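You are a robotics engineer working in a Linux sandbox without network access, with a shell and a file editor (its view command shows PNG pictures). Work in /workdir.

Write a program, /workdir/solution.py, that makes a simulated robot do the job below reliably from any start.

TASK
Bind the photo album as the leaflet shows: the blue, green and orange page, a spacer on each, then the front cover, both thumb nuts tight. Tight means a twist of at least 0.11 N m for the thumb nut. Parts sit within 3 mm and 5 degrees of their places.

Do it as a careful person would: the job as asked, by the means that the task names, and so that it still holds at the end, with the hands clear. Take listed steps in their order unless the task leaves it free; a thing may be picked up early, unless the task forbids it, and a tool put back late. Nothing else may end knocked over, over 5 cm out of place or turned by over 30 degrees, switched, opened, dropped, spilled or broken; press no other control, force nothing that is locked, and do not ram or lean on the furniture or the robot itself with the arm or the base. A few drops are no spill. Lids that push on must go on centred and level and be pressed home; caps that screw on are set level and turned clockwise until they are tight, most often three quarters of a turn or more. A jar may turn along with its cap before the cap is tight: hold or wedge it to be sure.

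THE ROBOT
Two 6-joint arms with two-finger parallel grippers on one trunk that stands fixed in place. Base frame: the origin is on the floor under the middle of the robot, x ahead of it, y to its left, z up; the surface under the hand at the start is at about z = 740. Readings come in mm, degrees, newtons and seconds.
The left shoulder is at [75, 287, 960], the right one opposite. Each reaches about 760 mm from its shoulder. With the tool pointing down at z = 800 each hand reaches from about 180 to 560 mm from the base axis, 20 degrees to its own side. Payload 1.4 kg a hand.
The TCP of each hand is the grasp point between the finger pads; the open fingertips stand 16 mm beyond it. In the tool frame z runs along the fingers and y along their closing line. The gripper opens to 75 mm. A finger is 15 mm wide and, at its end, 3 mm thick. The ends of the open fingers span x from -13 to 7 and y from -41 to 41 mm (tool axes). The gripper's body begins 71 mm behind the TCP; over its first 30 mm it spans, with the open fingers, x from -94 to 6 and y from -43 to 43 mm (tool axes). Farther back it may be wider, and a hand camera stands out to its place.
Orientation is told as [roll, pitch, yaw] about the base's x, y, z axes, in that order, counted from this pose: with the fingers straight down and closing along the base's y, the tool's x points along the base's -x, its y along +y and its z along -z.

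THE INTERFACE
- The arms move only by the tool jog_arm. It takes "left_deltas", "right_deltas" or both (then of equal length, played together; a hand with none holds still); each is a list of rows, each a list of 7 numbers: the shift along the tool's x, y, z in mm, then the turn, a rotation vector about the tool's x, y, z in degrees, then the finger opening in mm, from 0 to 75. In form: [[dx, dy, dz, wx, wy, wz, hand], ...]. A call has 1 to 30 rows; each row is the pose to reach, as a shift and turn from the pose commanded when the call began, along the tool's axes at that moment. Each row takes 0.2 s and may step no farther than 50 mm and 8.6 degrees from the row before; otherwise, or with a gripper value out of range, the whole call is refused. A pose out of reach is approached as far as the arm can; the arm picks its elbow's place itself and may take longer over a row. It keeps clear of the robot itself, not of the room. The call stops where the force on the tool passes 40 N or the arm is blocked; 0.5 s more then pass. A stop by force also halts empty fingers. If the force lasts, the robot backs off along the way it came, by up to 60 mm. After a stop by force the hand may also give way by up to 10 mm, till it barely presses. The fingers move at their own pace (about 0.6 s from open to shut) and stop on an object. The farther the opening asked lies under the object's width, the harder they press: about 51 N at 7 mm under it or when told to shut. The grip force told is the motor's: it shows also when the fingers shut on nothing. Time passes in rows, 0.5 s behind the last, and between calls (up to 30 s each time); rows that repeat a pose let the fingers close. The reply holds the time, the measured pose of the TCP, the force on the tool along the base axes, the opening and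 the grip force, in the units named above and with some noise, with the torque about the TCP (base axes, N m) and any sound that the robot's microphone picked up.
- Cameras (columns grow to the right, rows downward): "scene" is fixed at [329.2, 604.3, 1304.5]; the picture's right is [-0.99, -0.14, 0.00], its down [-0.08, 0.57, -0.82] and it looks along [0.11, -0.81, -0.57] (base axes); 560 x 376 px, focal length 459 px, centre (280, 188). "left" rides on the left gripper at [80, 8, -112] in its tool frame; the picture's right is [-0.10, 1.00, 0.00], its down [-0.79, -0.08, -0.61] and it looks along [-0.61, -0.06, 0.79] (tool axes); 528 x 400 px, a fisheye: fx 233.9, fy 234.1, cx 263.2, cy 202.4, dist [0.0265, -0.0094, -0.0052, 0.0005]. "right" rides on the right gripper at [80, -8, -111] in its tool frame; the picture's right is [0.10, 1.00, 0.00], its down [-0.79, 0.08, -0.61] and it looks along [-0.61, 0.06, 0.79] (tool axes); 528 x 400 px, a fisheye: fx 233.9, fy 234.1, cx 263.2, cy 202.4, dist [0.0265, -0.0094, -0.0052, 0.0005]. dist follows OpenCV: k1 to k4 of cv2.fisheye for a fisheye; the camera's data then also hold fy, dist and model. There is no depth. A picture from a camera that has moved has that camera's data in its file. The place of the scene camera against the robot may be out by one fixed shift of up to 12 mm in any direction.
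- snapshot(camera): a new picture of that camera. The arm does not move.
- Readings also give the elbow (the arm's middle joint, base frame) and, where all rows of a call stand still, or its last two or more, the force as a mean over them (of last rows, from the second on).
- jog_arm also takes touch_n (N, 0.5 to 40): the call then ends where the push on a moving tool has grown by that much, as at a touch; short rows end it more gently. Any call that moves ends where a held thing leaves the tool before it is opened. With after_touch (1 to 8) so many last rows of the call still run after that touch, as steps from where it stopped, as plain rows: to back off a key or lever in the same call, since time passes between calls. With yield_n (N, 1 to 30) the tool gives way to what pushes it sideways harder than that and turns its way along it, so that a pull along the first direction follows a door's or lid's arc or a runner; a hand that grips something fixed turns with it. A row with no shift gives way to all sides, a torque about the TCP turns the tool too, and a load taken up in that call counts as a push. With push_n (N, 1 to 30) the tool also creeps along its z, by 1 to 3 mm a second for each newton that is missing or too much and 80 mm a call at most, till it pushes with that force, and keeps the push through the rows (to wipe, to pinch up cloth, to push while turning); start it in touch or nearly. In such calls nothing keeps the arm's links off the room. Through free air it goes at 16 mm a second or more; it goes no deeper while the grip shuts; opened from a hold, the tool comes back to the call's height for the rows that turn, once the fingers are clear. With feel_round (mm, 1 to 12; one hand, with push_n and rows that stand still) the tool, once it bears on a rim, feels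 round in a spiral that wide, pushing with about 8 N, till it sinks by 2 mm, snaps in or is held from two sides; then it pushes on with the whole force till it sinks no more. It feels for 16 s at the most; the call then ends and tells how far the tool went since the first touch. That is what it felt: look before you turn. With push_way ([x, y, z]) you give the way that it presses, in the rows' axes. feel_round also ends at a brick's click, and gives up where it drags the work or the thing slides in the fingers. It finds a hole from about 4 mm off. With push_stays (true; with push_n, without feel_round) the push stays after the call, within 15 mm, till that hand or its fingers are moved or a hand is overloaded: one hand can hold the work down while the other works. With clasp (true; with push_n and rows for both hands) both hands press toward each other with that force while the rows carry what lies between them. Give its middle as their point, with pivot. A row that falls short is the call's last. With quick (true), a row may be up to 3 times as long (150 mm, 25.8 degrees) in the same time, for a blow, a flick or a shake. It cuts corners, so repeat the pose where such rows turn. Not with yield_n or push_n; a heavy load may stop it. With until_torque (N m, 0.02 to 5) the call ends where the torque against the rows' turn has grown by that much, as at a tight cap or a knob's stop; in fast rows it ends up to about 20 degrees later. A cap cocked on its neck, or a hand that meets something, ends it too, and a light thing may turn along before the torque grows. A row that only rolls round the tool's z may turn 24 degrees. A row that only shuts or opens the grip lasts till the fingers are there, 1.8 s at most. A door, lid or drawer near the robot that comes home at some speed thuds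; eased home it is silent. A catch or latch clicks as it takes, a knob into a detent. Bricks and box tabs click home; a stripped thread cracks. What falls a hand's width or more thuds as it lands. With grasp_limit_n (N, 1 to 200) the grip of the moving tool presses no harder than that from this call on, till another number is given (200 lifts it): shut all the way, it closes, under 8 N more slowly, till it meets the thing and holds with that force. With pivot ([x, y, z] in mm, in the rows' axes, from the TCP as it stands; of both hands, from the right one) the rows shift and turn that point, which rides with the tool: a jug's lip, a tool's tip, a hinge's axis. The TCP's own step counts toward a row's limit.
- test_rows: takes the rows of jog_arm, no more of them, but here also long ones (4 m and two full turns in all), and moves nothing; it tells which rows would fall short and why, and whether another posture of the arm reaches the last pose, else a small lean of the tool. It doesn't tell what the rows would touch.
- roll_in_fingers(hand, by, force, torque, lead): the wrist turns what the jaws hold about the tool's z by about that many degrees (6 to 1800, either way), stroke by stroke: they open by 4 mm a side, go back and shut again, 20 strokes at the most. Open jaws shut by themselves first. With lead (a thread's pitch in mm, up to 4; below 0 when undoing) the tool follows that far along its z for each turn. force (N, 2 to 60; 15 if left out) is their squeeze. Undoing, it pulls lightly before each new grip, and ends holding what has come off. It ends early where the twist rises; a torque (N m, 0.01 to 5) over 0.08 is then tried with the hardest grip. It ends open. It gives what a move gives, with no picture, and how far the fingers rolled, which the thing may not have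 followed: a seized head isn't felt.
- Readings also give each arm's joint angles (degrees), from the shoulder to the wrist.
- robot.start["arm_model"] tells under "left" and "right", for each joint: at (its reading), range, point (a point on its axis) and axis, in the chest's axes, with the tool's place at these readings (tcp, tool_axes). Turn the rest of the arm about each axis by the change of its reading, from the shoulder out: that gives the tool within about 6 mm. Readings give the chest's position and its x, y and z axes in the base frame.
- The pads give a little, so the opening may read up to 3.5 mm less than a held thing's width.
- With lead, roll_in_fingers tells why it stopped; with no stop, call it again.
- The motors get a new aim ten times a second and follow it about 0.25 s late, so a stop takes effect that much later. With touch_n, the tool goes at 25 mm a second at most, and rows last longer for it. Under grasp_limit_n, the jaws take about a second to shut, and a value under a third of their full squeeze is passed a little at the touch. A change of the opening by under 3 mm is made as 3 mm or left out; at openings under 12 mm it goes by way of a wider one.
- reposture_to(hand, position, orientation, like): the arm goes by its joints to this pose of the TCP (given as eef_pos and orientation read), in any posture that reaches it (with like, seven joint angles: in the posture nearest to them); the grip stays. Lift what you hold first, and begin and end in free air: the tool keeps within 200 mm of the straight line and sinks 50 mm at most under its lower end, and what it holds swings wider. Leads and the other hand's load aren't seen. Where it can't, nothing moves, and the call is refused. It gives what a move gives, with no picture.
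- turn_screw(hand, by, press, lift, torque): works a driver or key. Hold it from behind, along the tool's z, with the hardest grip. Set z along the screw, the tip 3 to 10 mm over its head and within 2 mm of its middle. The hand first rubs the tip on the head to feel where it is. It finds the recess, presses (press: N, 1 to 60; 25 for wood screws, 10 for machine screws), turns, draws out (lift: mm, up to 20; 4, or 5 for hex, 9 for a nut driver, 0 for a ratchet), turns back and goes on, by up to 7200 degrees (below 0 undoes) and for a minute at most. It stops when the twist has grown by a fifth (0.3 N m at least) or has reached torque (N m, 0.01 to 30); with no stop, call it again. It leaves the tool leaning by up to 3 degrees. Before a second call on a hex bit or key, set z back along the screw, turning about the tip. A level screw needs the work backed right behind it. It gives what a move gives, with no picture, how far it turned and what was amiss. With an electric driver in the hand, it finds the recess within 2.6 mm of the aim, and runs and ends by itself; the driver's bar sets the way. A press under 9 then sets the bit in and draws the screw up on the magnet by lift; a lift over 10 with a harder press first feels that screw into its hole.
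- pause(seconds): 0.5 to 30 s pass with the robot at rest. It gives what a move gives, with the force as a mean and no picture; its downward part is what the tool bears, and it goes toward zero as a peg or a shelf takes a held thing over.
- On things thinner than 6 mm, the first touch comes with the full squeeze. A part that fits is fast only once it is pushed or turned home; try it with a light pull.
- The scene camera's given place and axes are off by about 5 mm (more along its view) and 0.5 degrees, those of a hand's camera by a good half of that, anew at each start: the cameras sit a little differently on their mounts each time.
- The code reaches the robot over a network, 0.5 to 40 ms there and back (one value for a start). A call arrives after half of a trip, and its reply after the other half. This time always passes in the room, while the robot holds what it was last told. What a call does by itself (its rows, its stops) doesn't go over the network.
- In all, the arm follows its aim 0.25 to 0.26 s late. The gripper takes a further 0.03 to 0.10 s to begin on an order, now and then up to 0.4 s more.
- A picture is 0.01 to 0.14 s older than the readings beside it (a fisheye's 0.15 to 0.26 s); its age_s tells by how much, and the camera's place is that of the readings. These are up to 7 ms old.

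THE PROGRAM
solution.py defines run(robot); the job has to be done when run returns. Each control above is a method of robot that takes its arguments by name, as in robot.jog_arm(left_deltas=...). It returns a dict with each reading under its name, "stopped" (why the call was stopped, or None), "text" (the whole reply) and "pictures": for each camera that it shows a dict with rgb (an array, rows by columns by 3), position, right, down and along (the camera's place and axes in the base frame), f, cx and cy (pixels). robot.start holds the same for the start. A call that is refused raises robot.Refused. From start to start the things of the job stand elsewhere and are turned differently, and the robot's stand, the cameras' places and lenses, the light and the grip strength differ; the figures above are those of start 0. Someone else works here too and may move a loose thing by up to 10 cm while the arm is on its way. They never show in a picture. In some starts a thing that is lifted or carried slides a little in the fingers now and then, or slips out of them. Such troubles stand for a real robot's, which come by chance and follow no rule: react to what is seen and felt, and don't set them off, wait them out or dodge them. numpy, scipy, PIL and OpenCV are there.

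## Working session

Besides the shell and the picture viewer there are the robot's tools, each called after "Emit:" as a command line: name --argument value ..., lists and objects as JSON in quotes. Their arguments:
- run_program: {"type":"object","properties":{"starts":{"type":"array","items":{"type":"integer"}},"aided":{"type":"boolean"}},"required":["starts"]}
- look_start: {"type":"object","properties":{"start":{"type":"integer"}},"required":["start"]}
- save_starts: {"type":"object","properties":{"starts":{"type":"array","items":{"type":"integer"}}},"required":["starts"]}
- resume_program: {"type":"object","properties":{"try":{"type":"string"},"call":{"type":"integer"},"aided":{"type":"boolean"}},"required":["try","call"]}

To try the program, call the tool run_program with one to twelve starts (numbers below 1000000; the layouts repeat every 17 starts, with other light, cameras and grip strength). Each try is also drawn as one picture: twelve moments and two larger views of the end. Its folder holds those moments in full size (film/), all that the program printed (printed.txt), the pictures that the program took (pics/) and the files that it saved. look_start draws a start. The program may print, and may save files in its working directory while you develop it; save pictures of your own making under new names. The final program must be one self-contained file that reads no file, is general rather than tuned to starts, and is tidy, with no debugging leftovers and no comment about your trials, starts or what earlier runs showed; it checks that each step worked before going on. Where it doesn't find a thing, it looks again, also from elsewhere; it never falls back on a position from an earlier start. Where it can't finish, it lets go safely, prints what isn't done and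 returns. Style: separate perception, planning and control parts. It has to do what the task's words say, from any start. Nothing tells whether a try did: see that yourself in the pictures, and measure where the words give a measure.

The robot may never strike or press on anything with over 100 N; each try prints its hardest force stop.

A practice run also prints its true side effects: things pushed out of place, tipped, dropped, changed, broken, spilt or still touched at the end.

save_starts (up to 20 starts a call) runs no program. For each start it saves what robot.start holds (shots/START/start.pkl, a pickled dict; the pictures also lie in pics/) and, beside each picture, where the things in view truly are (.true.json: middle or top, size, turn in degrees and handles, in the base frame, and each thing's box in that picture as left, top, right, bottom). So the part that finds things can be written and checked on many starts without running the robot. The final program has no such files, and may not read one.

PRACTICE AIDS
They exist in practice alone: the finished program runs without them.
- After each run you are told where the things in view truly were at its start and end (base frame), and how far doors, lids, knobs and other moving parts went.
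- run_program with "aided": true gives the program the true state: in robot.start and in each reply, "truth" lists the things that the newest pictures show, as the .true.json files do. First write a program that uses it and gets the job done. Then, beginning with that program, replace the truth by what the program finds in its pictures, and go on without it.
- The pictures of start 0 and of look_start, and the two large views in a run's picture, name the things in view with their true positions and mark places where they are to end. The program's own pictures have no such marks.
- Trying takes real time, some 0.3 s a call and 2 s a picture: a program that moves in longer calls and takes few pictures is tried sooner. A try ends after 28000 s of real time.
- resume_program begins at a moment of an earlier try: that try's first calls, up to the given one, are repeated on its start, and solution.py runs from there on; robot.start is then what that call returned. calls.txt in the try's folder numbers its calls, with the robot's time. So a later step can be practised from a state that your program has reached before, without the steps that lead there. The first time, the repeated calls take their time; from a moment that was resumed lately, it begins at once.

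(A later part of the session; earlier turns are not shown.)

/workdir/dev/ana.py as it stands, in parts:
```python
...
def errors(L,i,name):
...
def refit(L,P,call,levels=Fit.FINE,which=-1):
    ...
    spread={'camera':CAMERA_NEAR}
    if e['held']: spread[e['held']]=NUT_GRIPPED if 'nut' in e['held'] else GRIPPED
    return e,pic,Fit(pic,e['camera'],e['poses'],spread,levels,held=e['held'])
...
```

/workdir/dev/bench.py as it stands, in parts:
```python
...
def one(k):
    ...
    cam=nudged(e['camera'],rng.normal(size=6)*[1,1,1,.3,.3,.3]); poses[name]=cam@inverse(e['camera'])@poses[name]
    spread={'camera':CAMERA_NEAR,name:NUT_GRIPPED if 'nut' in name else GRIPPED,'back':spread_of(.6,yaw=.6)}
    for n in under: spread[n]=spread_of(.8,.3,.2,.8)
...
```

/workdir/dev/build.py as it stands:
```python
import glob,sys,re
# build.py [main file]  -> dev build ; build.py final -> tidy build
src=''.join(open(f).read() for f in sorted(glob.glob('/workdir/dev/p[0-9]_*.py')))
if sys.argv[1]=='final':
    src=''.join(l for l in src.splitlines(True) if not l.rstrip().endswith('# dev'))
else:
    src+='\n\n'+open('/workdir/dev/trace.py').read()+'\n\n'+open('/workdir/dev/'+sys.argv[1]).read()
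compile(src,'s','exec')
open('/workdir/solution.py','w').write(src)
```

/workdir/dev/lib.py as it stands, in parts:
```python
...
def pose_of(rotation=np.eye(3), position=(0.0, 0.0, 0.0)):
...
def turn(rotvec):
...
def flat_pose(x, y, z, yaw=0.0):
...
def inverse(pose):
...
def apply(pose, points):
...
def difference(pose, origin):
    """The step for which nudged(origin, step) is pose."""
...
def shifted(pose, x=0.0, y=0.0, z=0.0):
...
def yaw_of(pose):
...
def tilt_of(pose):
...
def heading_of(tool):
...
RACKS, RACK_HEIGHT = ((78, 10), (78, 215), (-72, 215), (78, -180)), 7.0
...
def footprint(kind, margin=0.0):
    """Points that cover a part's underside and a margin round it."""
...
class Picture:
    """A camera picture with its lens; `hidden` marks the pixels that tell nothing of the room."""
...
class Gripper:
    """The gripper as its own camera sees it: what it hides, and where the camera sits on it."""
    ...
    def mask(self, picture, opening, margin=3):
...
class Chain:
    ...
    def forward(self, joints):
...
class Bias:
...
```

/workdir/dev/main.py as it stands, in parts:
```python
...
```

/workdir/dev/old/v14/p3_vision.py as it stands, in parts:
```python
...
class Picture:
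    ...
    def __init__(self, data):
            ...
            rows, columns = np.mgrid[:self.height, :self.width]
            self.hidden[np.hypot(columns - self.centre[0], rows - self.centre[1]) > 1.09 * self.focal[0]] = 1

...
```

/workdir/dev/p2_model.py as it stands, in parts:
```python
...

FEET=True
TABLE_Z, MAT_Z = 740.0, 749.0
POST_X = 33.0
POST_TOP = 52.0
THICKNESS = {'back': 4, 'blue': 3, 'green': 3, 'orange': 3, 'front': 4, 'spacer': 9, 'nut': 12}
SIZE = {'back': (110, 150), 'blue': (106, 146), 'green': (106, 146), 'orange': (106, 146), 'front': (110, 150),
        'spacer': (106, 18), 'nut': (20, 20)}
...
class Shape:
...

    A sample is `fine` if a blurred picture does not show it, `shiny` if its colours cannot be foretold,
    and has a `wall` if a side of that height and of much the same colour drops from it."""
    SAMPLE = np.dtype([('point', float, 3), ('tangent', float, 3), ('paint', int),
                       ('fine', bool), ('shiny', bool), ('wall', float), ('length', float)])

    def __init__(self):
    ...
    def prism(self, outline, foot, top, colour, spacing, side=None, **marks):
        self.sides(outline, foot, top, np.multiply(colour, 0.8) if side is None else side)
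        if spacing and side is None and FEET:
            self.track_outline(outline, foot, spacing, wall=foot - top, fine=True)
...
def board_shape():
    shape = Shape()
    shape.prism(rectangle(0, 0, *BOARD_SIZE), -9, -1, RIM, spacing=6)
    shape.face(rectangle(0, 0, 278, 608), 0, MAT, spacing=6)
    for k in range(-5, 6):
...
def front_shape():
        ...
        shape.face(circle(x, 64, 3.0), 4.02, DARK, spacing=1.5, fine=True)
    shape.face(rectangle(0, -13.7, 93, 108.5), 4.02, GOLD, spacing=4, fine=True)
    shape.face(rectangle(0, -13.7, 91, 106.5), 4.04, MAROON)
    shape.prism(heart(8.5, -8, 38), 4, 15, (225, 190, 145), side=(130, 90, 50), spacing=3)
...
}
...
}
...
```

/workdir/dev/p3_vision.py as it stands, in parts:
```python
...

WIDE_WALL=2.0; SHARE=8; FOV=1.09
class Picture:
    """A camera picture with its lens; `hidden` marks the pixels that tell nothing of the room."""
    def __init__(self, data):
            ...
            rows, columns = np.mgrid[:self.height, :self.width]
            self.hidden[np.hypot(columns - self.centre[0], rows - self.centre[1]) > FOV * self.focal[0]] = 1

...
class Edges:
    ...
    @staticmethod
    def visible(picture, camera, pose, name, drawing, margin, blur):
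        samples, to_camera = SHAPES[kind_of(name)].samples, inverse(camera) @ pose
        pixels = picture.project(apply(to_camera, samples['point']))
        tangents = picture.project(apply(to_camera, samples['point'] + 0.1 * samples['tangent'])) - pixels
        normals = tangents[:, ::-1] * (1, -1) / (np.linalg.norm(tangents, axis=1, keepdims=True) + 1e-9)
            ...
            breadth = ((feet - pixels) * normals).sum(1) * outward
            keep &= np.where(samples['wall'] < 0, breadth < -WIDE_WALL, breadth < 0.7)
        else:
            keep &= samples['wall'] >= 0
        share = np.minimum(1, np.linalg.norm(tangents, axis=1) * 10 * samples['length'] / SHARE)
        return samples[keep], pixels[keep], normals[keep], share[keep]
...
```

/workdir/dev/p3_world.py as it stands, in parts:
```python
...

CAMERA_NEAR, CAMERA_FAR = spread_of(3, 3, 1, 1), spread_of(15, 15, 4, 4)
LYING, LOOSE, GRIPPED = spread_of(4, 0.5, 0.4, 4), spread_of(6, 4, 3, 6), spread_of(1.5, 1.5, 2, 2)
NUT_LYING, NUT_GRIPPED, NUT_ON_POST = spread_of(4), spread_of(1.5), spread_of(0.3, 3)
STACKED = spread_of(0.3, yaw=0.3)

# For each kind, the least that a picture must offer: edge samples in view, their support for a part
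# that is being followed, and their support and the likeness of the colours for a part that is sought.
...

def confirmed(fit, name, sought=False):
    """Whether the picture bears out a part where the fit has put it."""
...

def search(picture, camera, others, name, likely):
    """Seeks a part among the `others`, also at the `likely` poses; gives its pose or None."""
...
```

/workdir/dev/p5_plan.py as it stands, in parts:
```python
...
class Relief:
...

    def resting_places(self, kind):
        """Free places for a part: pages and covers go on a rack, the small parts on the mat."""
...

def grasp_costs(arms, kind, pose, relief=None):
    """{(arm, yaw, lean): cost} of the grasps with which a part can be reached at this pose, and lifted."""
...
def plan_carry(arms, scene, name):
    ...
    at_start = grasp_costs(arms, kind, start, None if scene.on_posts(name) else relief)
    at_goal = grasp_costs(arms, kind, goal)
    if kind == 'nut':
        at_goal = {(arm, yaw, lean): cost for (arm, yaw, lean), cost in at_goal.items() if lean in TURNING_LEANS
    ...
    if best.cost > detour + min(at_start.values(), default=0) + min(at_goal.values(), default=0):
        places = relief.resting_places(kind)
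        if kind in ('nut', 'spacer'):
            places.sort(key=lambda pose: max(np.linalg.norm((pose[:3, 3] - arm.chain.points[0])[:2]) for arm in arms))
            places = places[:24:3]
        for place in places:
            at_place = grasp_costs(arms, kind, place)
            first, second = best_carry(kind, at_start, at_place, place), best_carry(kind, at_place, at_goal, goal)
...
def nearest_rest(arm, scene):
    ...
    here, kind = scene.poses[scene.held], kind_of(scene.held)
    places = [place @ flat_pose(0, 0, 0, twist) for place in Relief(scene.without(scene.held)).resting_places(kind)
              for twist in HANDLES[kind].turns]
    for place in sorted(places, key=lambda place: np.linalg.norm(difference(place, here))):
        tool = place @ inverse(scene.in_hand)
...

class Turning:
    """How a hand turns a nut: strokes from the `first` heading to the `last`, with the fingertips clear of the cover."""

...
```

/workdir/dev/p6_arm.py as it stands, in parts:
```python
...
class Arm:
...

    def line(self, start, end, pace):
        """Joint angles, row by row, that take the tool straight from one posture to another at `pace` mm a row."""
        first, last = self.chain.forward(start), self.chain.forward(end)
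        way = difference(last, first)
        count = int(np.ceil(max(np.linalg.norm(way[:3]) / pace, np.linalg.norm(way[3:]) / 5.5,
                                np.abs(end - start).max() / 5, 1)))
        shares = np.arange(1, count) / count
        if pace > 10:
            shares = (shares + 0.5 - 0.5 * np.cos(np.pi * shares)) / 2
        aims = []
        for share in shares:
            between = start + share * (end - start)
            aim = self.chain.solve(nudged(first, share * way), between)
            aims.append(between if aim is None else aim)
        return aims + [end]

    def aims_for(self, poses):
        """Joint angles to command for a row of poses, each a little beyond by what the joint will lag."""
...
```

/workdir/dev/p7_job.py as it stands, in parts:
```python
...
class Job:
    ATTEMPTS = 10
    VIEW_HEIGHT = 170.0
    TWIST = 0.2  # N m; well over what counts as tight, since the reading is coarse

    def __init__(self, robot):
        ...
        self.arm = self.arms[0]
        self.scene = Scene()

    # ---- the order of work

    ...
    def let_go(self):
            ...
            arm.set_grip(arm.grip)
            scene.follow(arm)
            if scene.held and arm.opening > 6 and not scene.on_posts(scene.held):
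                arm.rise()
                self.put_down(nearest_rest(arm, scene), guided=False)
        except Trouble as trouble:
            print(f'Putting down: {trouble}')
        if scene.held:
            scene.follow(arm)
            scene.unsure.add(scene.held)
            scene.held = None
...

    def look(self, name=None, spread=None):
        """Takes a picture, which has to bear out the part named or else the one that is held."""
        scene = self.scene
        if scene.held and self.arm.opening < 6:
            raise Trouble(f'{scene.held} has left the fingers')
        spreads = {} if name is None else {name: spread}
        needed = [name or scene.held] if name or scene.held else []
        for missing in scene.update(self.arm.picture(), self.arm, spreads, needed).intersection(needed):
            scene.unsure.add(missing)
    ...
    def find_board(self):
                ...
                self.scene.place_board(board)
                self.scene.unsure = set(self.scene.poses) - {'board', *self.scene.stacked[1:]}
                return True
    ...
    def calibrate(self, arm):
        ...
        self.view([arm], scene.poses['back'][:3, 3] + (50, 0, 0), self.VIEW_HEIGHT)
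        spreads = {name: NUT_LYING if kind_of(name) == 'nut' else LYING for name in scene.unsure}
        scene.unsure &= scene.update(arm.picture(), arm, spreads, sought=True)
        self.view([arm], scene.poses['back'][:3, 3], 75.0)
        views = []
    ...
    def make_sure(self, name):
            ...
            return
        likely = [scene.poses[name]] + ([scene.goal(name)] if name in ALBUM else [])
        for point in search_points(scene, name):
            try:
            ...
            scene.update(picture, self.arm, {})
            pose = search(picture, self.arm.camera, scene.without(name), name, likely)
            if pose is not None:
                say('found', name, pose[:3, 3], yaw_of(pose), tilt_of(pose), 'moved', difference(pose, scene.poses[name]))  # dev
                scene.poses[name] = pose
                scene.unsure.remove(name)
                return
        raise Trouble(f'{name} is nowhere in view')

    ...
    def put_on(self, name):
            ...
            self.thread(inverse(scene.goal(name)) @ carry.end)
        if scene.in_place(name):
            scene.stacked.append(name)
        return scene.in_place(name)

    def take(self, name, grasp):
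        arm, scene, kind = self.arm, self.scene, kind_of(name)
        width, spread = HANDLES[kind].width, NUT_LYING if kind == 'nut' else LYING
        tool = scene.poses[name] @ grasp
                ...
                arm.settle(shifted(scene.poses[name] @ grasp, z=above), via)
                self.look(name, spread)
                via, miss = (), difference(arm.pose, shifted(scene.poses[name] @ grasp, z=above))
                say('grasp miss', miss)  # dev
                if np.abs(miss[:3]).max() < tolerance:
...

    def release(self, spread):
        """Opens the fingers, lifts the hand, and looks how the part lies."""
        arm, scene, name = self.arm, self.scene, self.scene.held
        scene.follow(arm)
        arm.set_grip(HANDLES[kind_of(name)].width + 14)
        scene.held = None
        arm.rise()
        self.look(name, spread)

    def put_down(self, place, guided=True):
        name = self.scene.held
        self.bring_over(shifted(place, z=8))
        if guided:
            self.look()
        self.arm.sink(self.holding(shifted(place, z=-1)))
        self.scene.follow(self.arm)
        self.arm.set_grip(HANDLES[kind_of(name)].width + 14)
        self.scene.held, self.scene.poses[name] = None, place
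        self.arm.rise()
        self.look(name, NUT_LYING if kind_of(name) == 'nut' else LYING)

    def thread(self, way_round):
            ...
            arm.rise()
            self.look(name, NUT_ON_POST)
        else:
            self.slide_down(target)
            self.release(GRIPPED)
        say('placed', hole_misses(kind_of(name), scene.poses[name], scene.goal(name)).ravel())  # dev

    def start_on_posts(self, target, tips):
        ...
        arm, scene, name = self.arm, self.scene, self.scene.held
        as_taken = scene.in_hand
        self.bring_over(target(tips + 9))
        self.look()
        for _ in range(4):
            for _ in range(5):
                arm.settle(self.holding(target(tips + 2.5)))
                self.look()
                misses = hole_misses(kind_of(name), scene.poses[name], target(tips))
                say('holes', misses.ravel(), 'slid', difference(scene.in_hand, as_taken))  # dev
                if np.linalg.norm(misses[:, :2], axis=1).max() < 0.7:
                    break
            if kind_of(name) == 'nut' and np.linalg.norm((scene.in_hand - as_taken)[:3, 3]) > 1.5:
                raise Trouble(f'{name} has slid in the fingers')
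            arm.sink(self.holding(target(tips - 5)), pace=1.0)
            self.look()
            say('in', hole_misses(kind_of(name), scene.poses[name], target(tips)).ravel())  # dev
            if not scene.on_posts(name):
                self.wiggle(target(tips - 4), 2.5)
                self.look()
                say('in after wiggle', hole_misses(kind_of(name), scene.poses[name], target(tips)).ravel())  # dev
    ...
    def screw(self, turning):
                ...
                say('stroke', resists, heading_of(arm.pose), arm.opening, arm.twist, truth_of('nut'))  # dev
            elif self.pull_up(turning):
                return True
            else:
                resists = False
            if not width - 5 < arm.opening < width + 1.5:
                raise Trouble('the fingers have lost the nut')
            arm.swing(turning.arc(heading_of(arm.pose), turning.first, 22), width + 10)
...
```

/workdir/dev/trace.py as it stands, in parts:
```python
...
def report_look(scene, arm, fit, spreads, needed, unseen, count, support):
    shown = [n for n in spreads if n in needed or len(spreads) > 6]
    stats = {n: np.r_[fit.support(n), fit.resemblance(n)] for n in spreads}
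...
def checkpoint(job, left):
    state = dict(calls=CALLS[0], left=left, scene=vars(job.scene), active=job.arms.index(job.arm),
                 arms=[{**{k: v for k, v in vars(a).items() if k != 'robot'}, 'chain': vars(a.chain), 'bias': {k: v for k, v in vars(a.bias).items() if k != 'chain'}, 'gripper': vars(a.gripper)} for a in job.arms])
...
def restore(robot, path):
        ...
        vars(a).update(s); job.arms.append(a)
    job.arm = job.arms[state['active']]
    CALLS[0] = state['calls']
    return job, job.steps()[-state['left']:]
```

```bash
cd /workdir/dev; python - <<'E'
def sub(path, pairs):
    s=open(path).read()
    for a,b in pairs:
        assert s.count(a)==1,(path,a,s.count(a))
        s=s.replace(a,b)
    open(path,'w').write(s)

sub('p2_model.py',[
("FEET=True\n",""),
('''    A sample is `fine` if a blurred picture does not show it, `shiny` if its colours cannot be foretold,
    and has a `wall` if a side of that height and of much the same colour drops from it."""
    SAMPLE = np.dtype([('point', float, 3), ('tangent', float, 3), ('paint', int),
                       ('fine', bool), ('shiny', bool), ('wall', float), ('length', float)])
''','''    A sample is `fine` if a blurred picture does not show it, and `shiny` if its colours cannot be foretold.
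    `wall` is the height of a plain side that drops from it, or (below zero) rises from it."""
    SAMPLE = np.dtype([('point', float, 3), ('tangent', float, 3), ('length', float), ('paint', int),
                       ('fine', bool), ('shiny', bool), ('wall', float)])
'''),
("if spacing and side is None and FEET:","if spacing and side is None:"),
("    shape.prism(rectangle(0, 0, *BOARD_SIZE), -9, -1, RIM, spacing=6)\n","    shape.sides(rectangle(0, 0, *BOARD_SIZE), -9, -1, np.multiply(RIM, 0.8))\n    shape.face(rectangle(0, 0, *BOARD_SIZE), -1, RIM, spacing=6, wall=8)\n"),
("rectangle(0, -13.7, 93, 108.5), 4.02","rectangle(-0.05, -13.65, 93.5, 108.8), 4.2"),
("rectangle(0, -13.7, 91, 106.5), 4.04","rectangle(-0.05, -13.65, 91.5, 106.8), 4.22"),
])
sub('p3_vision.py',[
("WIDE_WALL=2.0; SHARE=8; FOV=1.09\n",""),
("> FOV * self.focal[0]","> 1.09 * self.focal[0]"),
("breadth < -WIDE_WALL","breadth < -2.0"),
("share = np.minimum(1, np.linalg.norm(tangents, axis=1) * 10 * samples['length'] / SHARE)","share = np.minimum(1, np.linalg.norm(tangents, axis=1) / 0.1 * samples['length'] / 8)"),
('''    def visible(picture, camera, pose, name, drawing, margin, blur):
''','''    def visible(picture, camera, pose, name, drawing, margin, blur):
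        """A part's samples that are in plain view, with their pixels, their normals and the share that each
        counts for. A plain side blurs the edge above it, so a sharp look goes by the foot of that side."""
'''),
])
s=open('p3_world.py').read()
a=s.index("CAMERA_NEAR, CAMERA_FAR"); b=s.index("# For each kind, the least")
s=s[:a]+'''CAMERA_NEAR, CAMERA_FAR = spread_of(3, 3, 1, 1), spread_of(15, 15, 4, 4)
LYING, LOOSE, GRIPPED = spread_of(4, 0.5, 0.4, 4), spread_of(6, 4, 3, 6), spread_of(1, 1, 2, 2)
STACKED, THREADED, BETWEEN_BLOCKS = spread_of(0.8, 0.2, 0.2, 0.8), spread_of(0.7, 3, 1.5, 1), spread_of(0.8, yaw=0.6)


'''.rstrip('\n')+'\n\n'+s[b:]
s=s.replace('''def confirmed(fit''','''def spread_for(name, spread):
    """A nut shows too little for its tilt or turn to be told, and its height only where a post holds it."""
    if kind_of(name) != 'nut':
        return spread
    return spread_of(0.3, 3) if spread is THREADED else spread_of(spread[0])


def confirmed(fit''')
a=s.index("def search("); 
s=s[:a]+'''def best_fit(picture, camera, others, name, guesses, spread):
    """The pose, fitted from one of the guesses on, at which the picture bears a part out best; or None."""
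    twins = [pose[:3, 3] for other, pose in others.items() if kind_of(other) == kind_of(name)]
    best, best_score = None, 0.0
    for guess in guesses:
        fit = Fit(picture, camera, {**others, name: guess}, {name: spread_for(name, spread)}, Fit.COARSE[1:], [name])
        pose, score = fit.poses[name], fit.support(name)[1] + fit.resemblance(name)[1]
        say('  candidate', name, pose[:3, 3], yaw_of(pose), tilt_of(pose), np.r_[fit.support(name), fit.resemblance(name)]) if score > 1.1 else None  # dev
        if score > best_score and confirmed(fit, name, sought=True) \\
                and all(np.linalg.norm(pose[:3, 3] - twin) > 8 for twin in twins):
            best, best_score = pose, score
    return best


class Scene:
    """Where the things are. The `unsure` ones have to be sought before a hand goes for them."""

    def __init__(self):
        self.poses = {name: flat_pose(*place) for name, place in KIT.items()}
        self.unsure, self.stacked = set(KIT) - {'board'}, []
        self.held = self.in_hand = self.as_gripped = None
        self.slid = False

    def layout(self):
        return {name: inverse(self.poses['board']) @ pose for name, pose in self.poses.items()}

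    def place_board(self, pose):
        board = flat_pose(pose[0, 3], pose[1, 3], MAT_Z, yaw_of(pose))
        self.poses = {name: board @ on_board for name, on_board in self.layout().items()}

    def without(self, name):
        return {other: pose for other, pose in self.poses.items() if other != name}

    def goal(self, name):
        back = self.poses['back']
        return flat_pose(back[0, 3], back[1, 3], MAT_Z, yaw_of(back)) @ flat_pose(*ALBUM[name])

    def on_posts(self, name):
        if name not in ALBUM:
            return False
        misses = hole_misses(kind_of(name), self.poses[name], self.goal(name))
        return np.linalg.norm(misses[:, :2], axis=1).max() < 2.8 and misses[:, 2].max() < POST_TOP - ALBUM[name][2] - 1.8

    def height(self, name):
        """How far a part's holes are above their places."""
        return hole_misses(kind_of(name), self.poses[name], self.goal(name))[:, 2].max()

    def in_place(self, name):
        return self.on_posts(name) and (kind_of(name) == 'nut' or self.height(name) < 1.8)

    def put(self, name, pose):
        """Notes a part's pose; one that lies nearly flat on the mat or a rack is taken to do so exactly."""
        self.poses[name] = pose
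        for level in (MAT_Z, MAT_Z + RACK_HEIGHT):
            if abs(pose[2, 3] - level) < 1.2 and tilt_of(pose) < 1.5 and name != self.held:
                self.poses[name] = flat_pose(pose[0, 3], pose[1, 3], level, yaw_of(pose))

    def seen_from(self, arm):
        """The held part's pose in the tool's frame. The fingers centre a nut better than a picture tells."""
        pose = inverse(arm.pose) @ self.poses[self.held]
        return shifted(pose, y=-pose[1, 3]) if kind_of(self.held) == 'nut' else pose

    def hold(self, name, arm):
        self.held, self.slid = name, False
        self.in_hand = self.as_gripped = self.seen_from(arm)

    def note_grip(self, arm):
        seen = self.seen_from(arm)
        slip = difference(seen, self.as_gripped)
        if np.linalg.norm(slip[:3]) > 1.8 or np.linalg.norm(slip[3:]) > 2.5:
            say('SLID', slip)  # dev
            self.as_gripped, self.slid = seen, True
        self.in_hand = self.as_gripped if kind_of(self.held) == 'nut' else seen

    def follow(self, arm):
        """Carries the held part along with the arm's readings."""
        if self.held:
            self.poses[self.held] = arm.pose @ self.in_hand

    def seek(self, picture, camera, name):
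        """Looks for a part on the posts, then where it was last seen and everywhere else; tells if it is found."""
        others, pose = self.without(name), None
        if name in ALBUM:
            threaded = [shifted(self.goal(name), z=z) for z in np.arange(0, POST_TOP - ALBUM[name][2] + 2, 4.5)]
            pose = best_fit(picture, camera, others, name, threaded, THREADED)
            if pose is not None and np.abs(hole_misses(kind_of(name), pose, self.goal(name))[:, :2]).max() > 2:
                pose = None
        if pose is None:
            guesses = [self.poses[name], *guesses_for(picture, camera, others, name)]
            pose = best_fit(picture, camera, others, name, guesses, LOOSE)
        if pose is not None:
            say('found', name, pose[:3, 3], yaw_of(pose), tilt_of(pose), 'moved', difference(pose, self.poses[name]))  # dev
            self.put(name, pose)
            self.unsure.remove(name)
        return pose is not None

    def update(self, picture, arm, spreads, needed=(), sought=False):
        """Fits the arm's camera, the held part and the parts in `spreads` to a picture, and keeps what it bears
        out. Gives the names of those that it does not; a wider fit is tried first if one of them is `needed`."""
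        self.poses.update({name: self.goal(name) for name in self.stacked})
        if self.held:
            self.poses[self.held], spreads = arm.pose @ self.as_gripped, {**spreads, self.held: GRIPPED}
        room = [name for name in self.poses if name != self.held]
        first = Fit.MEDIUM if arm.bias.knows(arm.joints) else Fit.COARSE
        for levels, camera_spread, slack in ((first, CAMERA_NEAR, 1), (Fit.WIDE, CAMERA_FAR, 4)):
            free = {'camera': camera_spread, **dict.fromkeys(self.stacked, STACKED)}
            free.update({name: spread_for(name, spread) * (slack if name in needed and spread is not THREADED else 1)
                         for name, spread in spreads.items()})
            fit = Fit(picture, arm.camera, self.poses, free, levels, held=self.held)
            count, support = fit.support(*room)
            unseen = {name for name in spreads if not confirmed(fit, name, sought)}
            report_look(self, arm, fit, spreads, needed, unseen, count, support)  # dev
            if count > 150 and support > 0.4 and not unseen.intersection(needed):
                break
        if count < 150 or support < 0.33:
            self.unsure.add('board')
            raise Trouble('the board is not where it was')
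        arm.bias.learn(arm.joints, fit.camera, arm.gripper.mount)
        for name in spreads.keys() - unseen:
            self.put(name, fit.poses[name])
        if self.held and self.held not in unseen:
            self.note_grip(arm)
        self.follow(arm)
        return unseen


'''
open('p3_world.py','w').write(s)

sub('p5_plan.py',[
('''    at_goal = grasp_costs(arms, kind, goal)
''','''    at_goal = {(arm, yaw, lean): cost + (max(0, lean - 14) / 5) ** 2
               for (arm, yaw, lean), cost in grasp_costs(arms, kind, goal).items()}
'''),
])
s=open('p6_arm.py').read()
a=s.index("    def line("); b=s.index("    def aims_for")
s=s[:a]+'''    def line(self, start, end, pace):
        """Joint angles, row by row, that take the TCP straight from one posture to another at `pace` mm a row."""
        poses = [self.chain.forward(joints) for joints in np.linspace(start, end, 5)]
        way = (poses[-1] - poses[0])[:3, 3]
        angle = sum(np.linalg.norm(difference(b, a)[3:]) for a, b in zip(poses, poses[1:]))
        count = int(np.ceil(max(np.linalg.norm(way) / pace, angle / 5.5, np.abs(end - start).max() / 5, 1)))
        shares = np.arange(1, count) / count
        if pace > 10:
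            shares = (shares + 0.5 - 0.5 * np.cos(np.pi * shares)) / 2
        aims = []
        for share in shares:
            between = start + share * (end - start)
            aim = self.chain.solve(pose_of(self.chain.forward(between)[:3, :3], poses[0][:3, 3] + share * way), between)
            aims.append(between if aim is None else aim)
        return aims + [end]

'''+s[b:]
open('p6_arm.py','w').write(s)

sub('p7_job.py',[
("    ATTEMPTS = 10\n","    ATTEMPTS = 10\n    ATTEMPTS = 6  # dev\n"),
("        self.scene = Scene()\n","        self.scene = Scene()\n        self.turned = {'nut1': 0.0, 'nut2': 0.0}\n"),
('''    def look(self, name=None, spread=None):
        """Takes a picture, which has to bear out the part named or else the one that is held."""
        scene = self.scene
        if scene.held and self.arm.opening < 6:
            raise Trouble(f'{scene.held} has left the fingers')
        spreads = {} if name is None else {name: spread}
        needed = [name or scene.held] if name or scene.held else []
''','''    def look(self, name=None, spread=LYING, posts=False):
        """Takes a picture, which has to bear out the part named and any large one that is held."""
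        scene = self.scene
        if scene.held and self.arm.opening < 6:
            raise Trouble(f'{scene.held} has left the fingers')
        spreads = {} if name is None else {name: spread}
        needed = [*spreads] + ([scene.held] if scene.held and kind_of(scene.held) != 'nut' else [])
        if posts:
            spreads['back'] = BETWEEN_BLOCKS
'''),
("{'board', *self.scene.stacked[1:]}","{'board', *self.scene.stacked}"),
('''        spreads = {name: NUT_LYING if kind_of(name) == 'nut' else LYING for name in scene.unsure}
        scene.unsure &= scene.update(arm.picture(), arm, spreads, sought=True)
''','''        scene.unsure &= scene.update(arm.picture(), arm, dict.fromkeys(scene.unsure, LYING), sought=True)
'''),
('''        likely = [scene.poses[name]] + ([scene.goal(name)] if name in ALBUM else [])
''',''),
('''            pose = search(picture, self.arm.camera, scene.without(name), name, likely)
            if pose is not None:
                say('found', name, pose[:3, 3], yaw_of(pose), tilt_of(pose), 'moved', difference(pose, scene.poses[name]))  # dev
                scene.poses[name] = pose
                scene.unsure.remove(name)
                return
''','''            if scene.seek(picture, self.arm.camera, name):
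                return
'''),
('''        if scene.in_place(name):
            scene.stacked.append(name)
''','''        if scene.in_place(name) and kind_of(name) != 'nut':
            scene.stacked.append(name)
'''),
("width, spread = HANDLES[kind].width, NUT_LYING if kind == 'nut' else LYING","width, spread = HANDLES[kind].width, THREADED if scene.on_posts(name) else LYING"),
('''        self.look(name, spread)
        scene.held, scene.in_hand = name, inverse(arm.pose) @ scene.poses[name]
''','''        self.look(None if kind == 'nut' else name, spread)
        scene.hold(name, arm)
'''),
('''    def release(self, spread):
        """Opens the fingers, lifts the hand, and looks how the part lies."""
        arm, scene, name = self.arm, self.scene, self.scene.held
        scene.follow(arm)
        arm.set_grip(HANDLES[kind_of(name)].width + 14)
        scene.held = None
        arm.rise()
        self.look(name, spread)
''','''    def release(self, pose, spread):
        """Opens the fingers, lifts the hand, and looks whether the part lies at the pose."""
        arm, scene, name = self.arm, self.scene, self.scene.held
        arm.set_grip(HANDLES[kind_of(name)].width + 14)
        scene.held, scene.poses[name] = None, pose
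        arm.rise()
        self.look(name, spread, posts=spread is THREADED)
'''),
('''        name = self.scene.held
        self.bring_over(shifted(place, z=8))
''','''        self.bring_over(shifted(place, z=8))
'''),
('''        self.scene.follow(self.arm)
        self.arm.set_grip(HANDLES[kind_of(name)].width + 14)
        self.scene.held, self.scene.poses[name] = None, place
        self.arm.rise()
        self.look(name, NUT_LYING if kind_of(name) == 'nut' else LYING)
''','''        self.release(place, LYING)
'''),
('''            scene.follow(arm)
            arm.set_grip(HANDLES['nut'].width + 14)
            scene.held, scene.poses[name] = None, target(4.0)
            arm.rise()
            self.look(name, NUT_ON_POST)
        else:
            self.slide_down(target)
            self.release(GRIPPED)
''','''            self.turned[name] = 0.0
            self.release(target(4.0), THREADED)
        else:
            self.slide_down(target)
            self.release(target(0.0), THREADED)
'''),
('''        as_taken = scene.in_hand
        self.bring_over(target(tips + 9))
        self.look()
        for _ in range(4):
            for _ in range(5):
                arm.settle(self.holding(target(tips + 2.5)))
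                self.look()
                misses = hole_misses(kind_of(name), scene.poses[name], target(tips))
                say('holes', misses.ravel(), 'slid', difference(scene.in_hand, as_taken))  # dev
                if np.linalg.norm(misses[:, :2], axis=1).max() < 0.7:
                    break
            if kind_of(name) == 'nut' and np.linalg.norm((scene.in_hand - as_taken)[:3, 3]) > 1.5:
                raise Trouble(f'{name} has slid in the fingers')
            arm.sink(self.holding(target(tips - 5)), pace=1.0)
            self.look()
            say('in', hole_misses(kind_of(name), scene.poses[name], target(tips)).ravel())  # dev
            if not scene.on_posts(name):
                self.wiggle(target(tips - 4), 2.5)
''','''        for reach in (2.5, 3.0, 3.5):
            self.bring_over(beside_posts(scene, target(tips + 10), self.holding(target(0))))
            self.look(posts=True)
            via = [self.holding(target(tips + 10))]
            for _ in range(4):
                arm.settle(self.holding(target(tips + 3)), via)
                self.look()
                via, misses = (), hole_misses(kind_of(name), scene.poses[name], target(tips))
                say('holes', misses.ravel(), 'slid', difference(scene.in_hand, scene.as_gripped))  # dev
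                if np.linalg.norm(misses[:, :2], axis=1).max() < 0.8:
                    break
            if kind_of(name) == 'nut' and scene.slid:
                raise Trouble(f'{name} has slid in the fingers')
            arm.sink(self.holding(target(tips - 5)), pace=1.0)
            self.look()
            say('in', hole_misses(kind_of(name), scene.poses[name], target(tips)).ravel())  # dev
            if not scene.on_posts(name):
                self.wiggle(target(tips - 4), reach)
'''),
('''        self.look(name, NUT_ON_POST)
        arm.settle(turning.tool(turning.first))
        self.look()
        tight = self.screw(turning)
''','''        self.look(name, THREADED)
        arm.settle(turning.tool(turning.first))
        self.look()
        tight = self.screw(name, turning)
'''),
('''        self.look(name, NUT_ON_POST)
        say('nut', tight, hole_misses('nut', scene.poses[name], scene.goal(name)).ravel())  # dev
        return tight and scene.height(name) < 2.0

    def screw(self, turning):
''','''        scene.poses[name] = shifted(scene.goal(name), z=max(0.0, 1 - self.turned[name] / NUT_RUN) * 4)
        self.look(name, THREADED)
        say('nut', tight, self.turned[name], hole_misses('nut', scene.poses[name], scene.goal(name)).ravel())  # dev
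        return tight and (scene.height(name) < 2.0 or self.turned[name] > 0.8 * NUT_RUN)

    def screw(self, name, turning):
'''),
('''            elif self.pull_up(turning):
                return True
            else:
                resists = False
''','''            elif self.pull_up(turning):
                return True
            else:
                resists = False
            self.turned[name] += turning.first - heading_of(arm.pose)
'''),
])
sub('p2_model.py',[("POST_TOP = 52.0\n","POST_TOP = 52.0\nNUT_RUN = 2060.0  # degrees in which a nut goes down the 4 mm from the thread's start to the cover\n")])
sub('p5_plan.py',[('''class Turning:
''','''def beside_posts(scene, pose, tool):
    """A pose near one over the posts at which the held part does not hide their tips from the camera."""
    if kind_of(scene.held) == 'nut':
        return shifted(pose, *turn([0, 0, heading_of(tool)]) @ (17, 0, 0))
    return shifted(pose, *scene.poses['back'][:3, :3] @ (0, -30, 0))


class Turning:
''')])
sub('trace.py',[("    shown = [n for n in spreads if n in needed or len(spreads) > 6]","    shown = list(spreads)"),
("active=job.arms.index(job.arm),","active=job.arms.index(job.arm), turned=job.turned,"),
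("    job.arm = job.arms[state['active']]\n","    job.arm = job.arms[state['active']]; job.turned = state['turned']\n")])
E
grep -n "NUT_LYING\|NUT_GRIPPED\|NUT_ON_POST" p*.py; cat t20.py; python build.py main.py
```

```text
from load import *
import json,types
for s in map(int,sys.argv[1:]):
    robot=types.SimpleNamespace(start=pickle.load(open(f'/workdir/shots/{s}/start.pkl','rb')))
    T=[t for f in glob.glob(f'/workdir/shots/{s}/pics/*.true.json') for t in (lambda d:d.get('things',d.get('truth')))(json.load(open(f)))]
    job=Job(robot); sc=job.scene
    b=[t for t in T if 'board' in t['name']][0]['centre']; sc.place_board(flat_pose(b[0],b[1],749))
    f=[t for t in T if 'front' in t['name']][0]; sc.poses['front']=flat_pose(*f['centre'][:2],756,f['yaw']+90)
    out=[]; t0=time.time()
    for a in job.arms:
        for off,h in((50,170),(0,75)):
            _,v=plan_view([a],sc.poses['back'][:3,3]+(off,0,0),h); out.append(f'v{heading_of(v):.0f}/{tilt_of(v):.0f}/{a.bias.strain(v):.1f}')
    for n in ALBUM:
        for k in range(3):
            c,d=plan_carry(job.arms,sc,n)
            out.append(f'{n[:2]}{n[-1] if n[-1] in "123" else ""}:{c.arm.side[0]}{c.cost:.1f}/L{tilt_of(c.grasp):.0f}/{heading_of(sc.poses[n]@c.grasp):.0f}>{heading_of(c.end@c.grasp):.0f}'+('' if d else f'>>{apply(inverse(sc.poses["board"]),c.end[:3,3])[:2].round()}{yaw_of(c.end):.0f}'))
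            sc.poses[n]=c.end
            if d: break
        if 'nut' in n:
            t=plan_turning(job.arms,sc.goal(n)); out.append(f'T{t.arm.side[0]}L{t.lean}:{t.first}..{t.last}')
    print(s,b[:2],f'{time.time()-t0:.0f}s',' '.join(out))
```

```bash
cd /workdir/dev; python - <<'E'
s=open('p7_job.py').read()
s=s.replace("            via = [self.holding(target(tips + 10))]\n","").replace("arm.settle(self.holding(target(tips + 3)), via)","arm.settle(self.holding(target(tips + 3)))").replace("via, misses = (), hole_misses(kind_of(name), scene.poses[name], target(tips))","misses = hole_misses(kind_of(name), scene.poses[name], target(tips))")
open('p7_job.py','w').write(s)
for f in ('bench.py','t29.py','ana.py'):
    s=open(f).read(); s=s.replace("NUT_GRIPPED if 'nut' in name else GRIPPED","spread_for(name,GRIPPED)").replace("NUT_GRIPPED if 'nut' in e['held'] else GRIPPED","spread_for(e['held'],GRIPPED)"); open(f,'w').write(s)
E
cat > t37.py <<'E'
from ana import *
import multiprocessing as mp
looks=[]
for run in sys.argv[1:]:
    L,P=pics(run); last=None
    for i,e in enumerate(L):
        if e['tag']=='look' and e['room'][1]>0.45 and (last is None or np.abs(e['joints']-last).max()>4 or e['opening']!=op and abs(e['opening']-op)>3):
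            last=e['joints']; op=e['opening']
            names=[n for n in e['stats'] if (n in e['needed'] or len(e['stats'])>6)]
            names=[n for n in names if (lambda d: d is not None and np.abs(d[:3]).max()<3)(errors(L,i,n))]
            if names: looks.append((e,P[e['call']],names,run[-3:]))
def one(k):
    e,file,names,run=looks[k]; pic=Picture(data(file)); Gripper(e['mount']).mask(pic,e['opening'])
    spread={'camera':CAMERA_NEAR,**{n:spread_for(n,GRIPPED if n==e['held'] else LYING) for n in names}}
    f=Fit(pic,e['camera'],e['poses'],spread,Fit.MEDIUM,held=e['held'])
    return [(kind_of(n),'held' if n==e['held'] else 'survey' if len(e['stats'])>6 else 'free',np.r_[f.support(n),f.resemblance(n)],(run,e['call'])) for n in names]+[('room','',np.r_[f.support(*[n for n in f.poses if n!=e['held']]),0,0],(run,e['call']))]
if __name__=='__main__':
    cv2.setNumThreads(0); G={}
    with mp.Pool(2) as p:
        for rows in p.imap(one,range(len(looks))):
            for k,m,v,w in rows: G.setdefault((k,m),[]).append((v,w))
    for k in sorted(G):
        V=np.array([v for v,w in G[k]]); print(str(k).ljust(22),len(V),'min',V.min(0),'10%',np.percentile(V,10,axis=0),'med',np.median(V,0),G[k][V[:,1].argmin()][1])
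E
export OMP_NUM_THREADS=1 OPENBLAS_NUM_THREADS=1; python t37.py 014_start102 014_start105 014_start109 014_start110 | cut -c8-; (python t20.py 0 3 5 7 8 > o1.txt & python t20.py 12 14 2 9 16 > o2.txt; wait; cat o1.txt o2.txt | cut -c8-)
```

```text
('back', 'survey')     4 min [233.     0.73   0.74   0.89] 10% [233.3    0.73   0.76   0.9 ] med [236.5    0.73   0.82   0.93] ('105', 3)
('blue', 'free')       12 min [244.     0.63   0.91   0.87] 10% [251.4    0.65   0.93   0.88] med [260.5    0.67   0.94   0.9 ] ('102', 24)
('blue', 'held')       8 min [199.     0.6    0.92   0.89] 10% [227.     0.62   0.92   0.9 ] med [248.5    0.7    0.95   0.93] ('102', 33)
('blue', 'survey')     4 min [165.     0.61   0.92   0.87] 10% [166.2    0.61   0.92   0.88] med [171.5    0.63   0.93   0.9 ] ('102', 3)
('front', 'free')      60 min [222.     0.55   0.94   0.76] 10% [234.8    0.56   0.95   0.84] med [250.     0.61   0.97   0.87] ('105', 379)
('front', 'held')      10 min [192.     0.5    0.93   0.68] 10% [224.4    0.51   0.93   0.71] med [239.5    0.55   0.96   0.86] ('109', 198)
('front', 'survey')    3 min [10.    0.55  0.89  0.87] 10% [10.8   0.59  0.9   0.88] med [14.    0.75  0.91  0.88] ('102', 3)
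('green', 'free')      16 min [244.     0.6    0.88   0.87] 10% [245.     0.61   0.89   0.89] med [250.     0.65   0.93   0.92] ('110', 76)
('green', 'held')      8 min [230.     0.6    0.89   0.88] 10% [230.7   0.6   0.9   0.9] med [244.     0.66   0.92   0.92] ('102', 92)
('green', 'survey')    3 min [43.    0.46  0.92  0.92] 10% [45.4   0.47  0.92  0.92] med [55.    0.5   0.94  0.92] ('105', 3)
('nut', 'free')        52 min [27.    0.47  0.93  0.35] 10% [28.1   0.61  0.97  0.82] med [48.5   0.73  0.97  0.91] ('109', 672)
('nut', 'held')        12 min [26.    0.23  0.96  0.6 ] 10% [28.    0.33  0.97  0.66] med [29.    0.67  0.98  0.81] ('109', 760)
('nut', 'survey')      7 min [46.    0.63  0.96  0.91] 10% [48.4   0.64  0.96  0.91] med [50.    0.67  0.97  0.92] ('110', 3)
('orange', 'free')     15 min [202.     0.61   0.94   0.88] 10% [204.     0.65   0.95   0.89] med [241.     0.7    0.97   0.91] ('102', 145)
('orange', 'held')     7 min [184.     0.66   0.96   0.89] 10% [191.2    0.67   0.96   0.9 ] med [202.     0.71   0.97   0.9 ] ('102', 166)
('orange', 'survey')   4 min [180.     0.59   0.97   0.82] 10% [190.8    0.6    0.97   0.84] med [220.5    0.63   0.97   0.88] ('102', 3)
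('room', '')           283 min [360.     0.47   0.     0.  ] 10% [542.8    0.55   0.     0.  ] med [797.     0.62   0.     0.  ] ('109', 156)
('spacer', 'free')     51 min [54.    0.6   0.92  0.88] 10% [55.    0.64  0.94  0.89] med [100.     0.72   0.95   0.93] ('105', 143)
('spacer', 'held')     28 min [40.    0.5   0.94  0.81] 10% [41.7   0.58  0.94  0.84] med [60.5   0.65  0.95  0.9 ] ('105', 233)
('spacer', 'survey')   12 min [71.    0.51  0.89  0.92] 10% [86.2   0.53  0.89  0.94] med [89.    0.61  0.93  0.94] ('105', 3)
0 [484.0, -80.0] 10s v0/12/0.0 v0/12/0.0 v0/0/0.2 v0/0/0.0 bl:r5.5/L21/0>0 sp1:r0.5/L7/0>0 gr:l4.3/L14/0>0 sp2:r0.5/L7/0>0 or:l2.7/L14/-30>-30 sp3:r0.5/L7/0>0 fr:r2.6/L14/0>0 nu1:r0.6/L7/0>30 TrL0:120..-60 nu2:r1.5/L14/0>30 TrL7:120..-60
3 [484.0, 70.0] 36s v0/0/0.2 v0/0/0.0 v0/12/0.1 v0/12/0.0 bl:l5.4/L21/0>0 sp1:l1.9/L14/0>0 gr:l1.3/L14/0>0 sp2:r5.1/L0/0>0>>[ -85. -100.]0 sp2:l0.9/L7/0>0 or:l0.7/L0/30>30 sp3:r5.1/L0/0>0>>[ -85. -100.]0 sp3:l0.9/L7/0>0 fr:r6.9/L21/0>0 nu1:r4.3/L0/0>0>>[-115. -100.]0 nu1:l0.3/L7/0>0 TlL0:60..-120 nu2:r4.3/L0/0>0>>[-115. -100.]0 nu2:l0.3/L7/0>0 TlL0:60..-120
5 [484.0, -80.0] 13s v0/12/0.0 v0/12/0.0 v0/0/0.2 v0/0/0.0 bl:r5.5/L21/0>0 sp1:r0.5/L7/0>0 gr:l4.3/L14/0>0 sp2:r0.5/L7/0>0 or:l2.7/L14/-30>-30 sp3:r0.5/L7/0>0 fr:r2.6/L14/0>0 nu1:r0.6/L7/0>30 TrL0:120..-60 nu2:r1.5/L14/0>30 TrL7:120..-60
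7 [484.0, 120.0] 42s v0/0/0.0 v0/0/0.0 v20/12/0.0 v20/12/0.4 bl:l3.1/L14/0>0 sp1:l0.6/L7/0>0 gr:l1.3/L14/0>0 sp2:l1.9/L14/0>0 or:l0.7/L0/30>30 sp3:r4.7/L7/0>0>>[ -85. -130.]0 sp3:l0.4/L7/0>0 fr:r15.7/L28/0>0 nu1:r4.2/L0/0>0>>[-115. -115.]0 nu1:l0.1/L0/0>0 TlL0:75..-105 nu2:r4.2/L0/0>0>>[-115. -115.]0 nu2:l0.1/L0/0>0 TlL0:75..-105
8 [434.0, 70.0] 30s v0/0/0.0 v0/0/0.0 v0/12/0.0 v0/0/0.3 bl:l1.4/L14/0>0 sp1:l0.6/L7/0>0 gr:l0.3/L7/0>0 sp2:l2.4/L14/0>0 or:l0.7/L0/30>30 sp3:r4.2/L0/0>0>>[ -85. -100.]0 sp3:l0.2/L0/0>0 fr:r10.7/L7/-12>120>>[  78. -180.]-60 fr:r2.8/L14/-60>0 nu1:r4.0/L0/0>0>>[-115. -100.]0 nu1:l0.0/L0/0>0 TlL0:60..-120 nu2:r4.0/L0/0>0>>[-115. -100.]0 nu2:l0.0/L0/0>0 TlL0:60..-120
12 [484.0, -30.0] 46s v0/12/0.0 v0/0/0.1 v0/0/0.6 v0/0/0.0 bl:r12.8/L28/15>15 sp1:r1.5/L14/0>0 gr:l1.9/L14/0>0 sp2:r1.5/L14/0>0 or:l1.3/L7/30>30 sp3:r1.6/L14/0>0 fr:r3.2/L14/0>0 nu1:r1.3/L7/0>30 TlL0:45..-135 nu2:r4.9/L14/0>90 TlL7:45..-135
14 [384.0, 20.0] 21s v0/0/0.0 v0/0/0.0 v0/0/0.2 v0/0/0.0 bl:l1.1/L14/0>0 sp1:r0.6/L7/0>0 gr:l0.0/L0/0>0 sp2:r0.6/L7/0>0 or:l0.7/L0/30>30 sp3:r0.7/L7/0>0 fr:r6.4/L0/-25>-60>>[  78. -180.]120 fr:r1.3/L0/120>0 nu1:r1.1/L7/0>60 TlL0:45..-135 nu2:r1.9/L14/0>60 TlL0:45..-135
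2 [384.0, -30.0] 9s v0/0/0.1 v0/0/0.0 v0/0/0.0 v0/0/0.0 bl:r1.1/L14/0>0 sp1:r0.0/L0/0>0 gr:l0.0/L0/0>0 sp2:r0.0/L0/0>0 or:l0.7/L0/30>30 sp3:r0.0/L0/0>0 fr:r0.2/L0/0>0 nu1:r0.7/L0/0>60 TlL0:45..-135 nu2:r0.7/L7/0>30 TlL0:45..-135
9 [484.0, 70.0] 38s v0/0/0.1 v0/0/0.0 v0/12/0.1 v0/12/0.0 bl:l5.4/L21/0>0 sp1:l1.9/L14/0>0 gr:l1.3/L14/0>0 sp2:r5.1/L0/0>0>>[ -85. -100.]0 sp2:l0.9/L7/0>0 or:l0.7/L0/30>30 sp3:r5.1/L0/0>0>>[ -85. -100.]0 sp3:l0.9/L7/0>0 fr:r6.9/L21/0>0 nu1:r4.3/L0/0>0>>[-115. -100.]0 nu1:l0.3/L7/0>0 TlL0:60..-120 nu2:r4.3/L0/0>0>>[-115. -100.]0 nu2:l0.3/L7/0>0 TlL0:60..-120
16 [384.0, 20.0] 9s v0/0/0.0 v0/0/0.0 v0/0/0.2 v0/0/0.0 bl:l1.1/L14/0>0 sp1:r0.6/L7/0>0 gr:l0.0/L0/0>0 sp2:r0.6/L7/0>0 or:l0.7/L0/30>30 sp3:r0.7/L7/0>0 fr:r0.3/L7/0>0 nu1:r1.1/L7/0>60 TlL0:45..-135 nu2:r1.9/L14/0>60 TlL0:45..-135
```

```bash
cd /workdir/dev; python - <<'E'
s=open('p5_plan.py').read()
a=s.index("    def resting_places"); b=s.index("def grasp_costs")
s=s[:a]+'''    def free_racks(self, kind):
        """Poses at which a page or a cover can lie on a rack."""
        poses = [self.board @ flat_pose(x, y, RACK_HEIGHT, yaw) for x, y in RACKS for yaw in range(0, 360, 30)]
        return [pose for pose in poses if kind not in ('nut', 'spacer')
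                and self.under(apply(pose, footprint(kind))).max() < pose[2, 3] + 0.5]

    def free_mat(self, kind):
        """Poses at which a part can lie on the bare mat, with room round it."""
        inner, outer = footprint(kind), footprint(kind, 16 if kind in ('nut', 'spacer') else 5)
        poses = [self.board @ flat_pose(x, y, 0, yaw) for x in range(-115, 116, 15) for y in range(-280, 281, 15)
                 for yaw in ((0,) if kind == 'nut' else (0, 90))]
        return [pose for pose in poses if self.under(apply(pose, outer)).max() < MAT_Z + 0.5
                and self.under(apply(pose, inner)).min() > MAT_Z - 0.5]


'''+s[b:]
s=s.replace('''        places = relief.resting_places(kind)
        if kind in ('nut', 'spacer'):
            places.sort(key=lambda pose: max(np.linalg.norm((pose[:3, 3] - arm.chain.points[0])[:2]) for arm in arms))
            places = places[:24:3]
        for place in places:
''','''        on_mat = sorted(relief.free_mat(kind),
                        key=lambda pose: max(np.linalg.norm((pose[:3, 3] - arm.chain.points[0])[:2]) for arm in arms))
        for place in relief.free_racks(kind) + on_mat[:24:3]:
''')
s=s.replace('''    places = [place @ flat_pose(0, 0, 0, twist) for place in Relief(scene.without(scene.held)).resting_places(kind)
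              for twist in HANDLES[kind].turns]
''','''    relief = Relief(scene.without(scene.held))
    places = [place @ flat_pose(0, 0, 0, twist) for place in relief.free_racks(kind) + relief.free_mat(kind)
              for twist in HANDLES[kind].turns]
''')
open('p5_plan.py','w').write(s)
E
python -c "import load"; export OMP_NUM_THREADS=1 OPENBLAS_NUM_THREADS=1; (python t20.py 7 3 > o1.txt & python t20.py 8 14 > o2.txt; wait; cat o1.txt o2.txt | cut -c8-); python build.py main.py
```

```text
7 [484.0, 120.0] 46s v0/0/0.0 v0/0/0.0 v20/12/0.0 v20/12/0.4 bl:l3.1/L14/0>0 sp1:l0.6/L7/0>0 gr:l1.3/L14/0>0 sp2:l1.9/L14/0>0 or:l0.7/L0/30>30 sp3:r4.7/L7/0>0>>[ -85. -130.]0 sp3:l0.4/L7/0>0 fr:r11.1/L28/0>0>>[ -70. -160.]0 fr:l2.1/L14/0>0 nu1:r4.2/L0/0>0>>[-115. -115.]0 nu1:l0.1/L0/0>0 TlL0:75..-105 nu2:r4.2/L0/0>0>>[-115. -115.]0 nu2:l0.1/L0/0>0 TlL0:75..-105
3 [484.0, 70.0] 31s v0/0/0.2 v0/0/0.0 v0/12/0.1 v0/12/0.0 bl:l5.4/L21/0>0 sp1:l1.9/L14/0>0 gr:l1.3/L14/0>0 sp2:r5.1/L0/0>0>>[ -85. -100.]0 sp2:l0.9/L7/0>0 or:l0.7/L0/30>30 sp3:r5.1/L0/0>0>>[ -85. -100.]0 sp3:l0.9/L7/0>0 fr:r6.9/L21/0>0 nu1:r4.3/L0/0>0>>[-115. -100.]0 nu1:l0.3/L7/0>0 TlL0:60..-120 nu2:r4.3/L0/0>0>>[-115. -100.]0 nu2:l0.3/L7/0>0 TlL0:60..-120
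8 [434.0, 70.0] 35s v0/0/0.0 v0/0/0.0 v0/12/0.0 v0/0/0.3 bl:l1.4/L14/0>0 sp1:l0.6/L7/0>0 gr:l0.3/L7/0>0 sp2:l2.4/L14/0>0 or:l0.7/L0/30>30 sp3:r4.2/L0/0>0>>[ -85. -100.]0 sp3:l0.2/L0/0>0 fr:r10.7/L7/-12>120>>[  78. -180.]-60 fr:r2.8/L14/-60>0 nu1:r4.0/L0/0>0>>[-115. -100.]0 nu1:l0.0/L0/0>0 TlL0:60..-120 nu2:r4.0/L0/0>0>>[-115. -100.]0 nu2:l0.0/L0/0>0 TlL0:60..-120
14 [384.0, 20.0] 20s v0/0/0.0 v0/0/0.0 v0/0/0.2 v0/0/0.0 bl:l1.1/L14/0>0 sp1:r0.6/L7/0>0 gr:l0.0/L0/0>0 sp2:r0.6/L7/0>0 or:l0.7/L0/30>30 sp3:r0.7/L7/0>0 fr:r6.4/L0/-25>-60>>[  78. -180.]120 fr:r1.3/L0/120>0 nu1:r1.1/L7/0>60 TlL0:45..-135 nu2:r1.9/L14/0>60 TlL0:45..-135
```

```bash
cd /workdir/dev; python -m pyflakes ../solution.py 2>&1 | head; python - <<'E'
import ast,builtins
src=open('/workdir/solution.py').read(); tree=ast.parse(src)
import symtable
top=symtable.symtable(src,'s','exec'); G={s.get_name() for s in top.get_symbols() if s.is_assigned() or s.is_imported() or s.is_namespace()}
def walk(t):
    for s in t.get_symbols():
        if s.is_global() and s.is_referenced() and s.get_name() not in G and not hasattr(builtins,s.get_name()): print('undefined',s.get_name(),'in',t.get_name())
    for c in t.get_children(): walk(c)
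walk(top)
attrs={n.attr for n in ast.walk(tree) if isinstance(n,ast.Attribute) and isinstance(n.value,(ast.Name,ast.Attribute)) and (getattr(n.value,'id',None) in('self','scene','arm','relief','turning','fit') or getattr(n.value,'attr',None) in ('scene','arm','edges','bias','gripper','chain'))}
defs={n.name for n in ast.walk(tree) if isinstance(n,ast.FunctionDef)}|{n.attr for n in ast.walk(tree) if isinstance(n,ast.Attribute) and isinstance(n.ctx,ast.Store)}|{n.id for n in ast.walk(tree) if isinstance(n,ast.Name) and isinstance(n.ctx,ast.Store)}
print('attrs undefined',attrs-defs)
E
```

```text
python3.13: No module named pyflakes
attrs undefined set()
```

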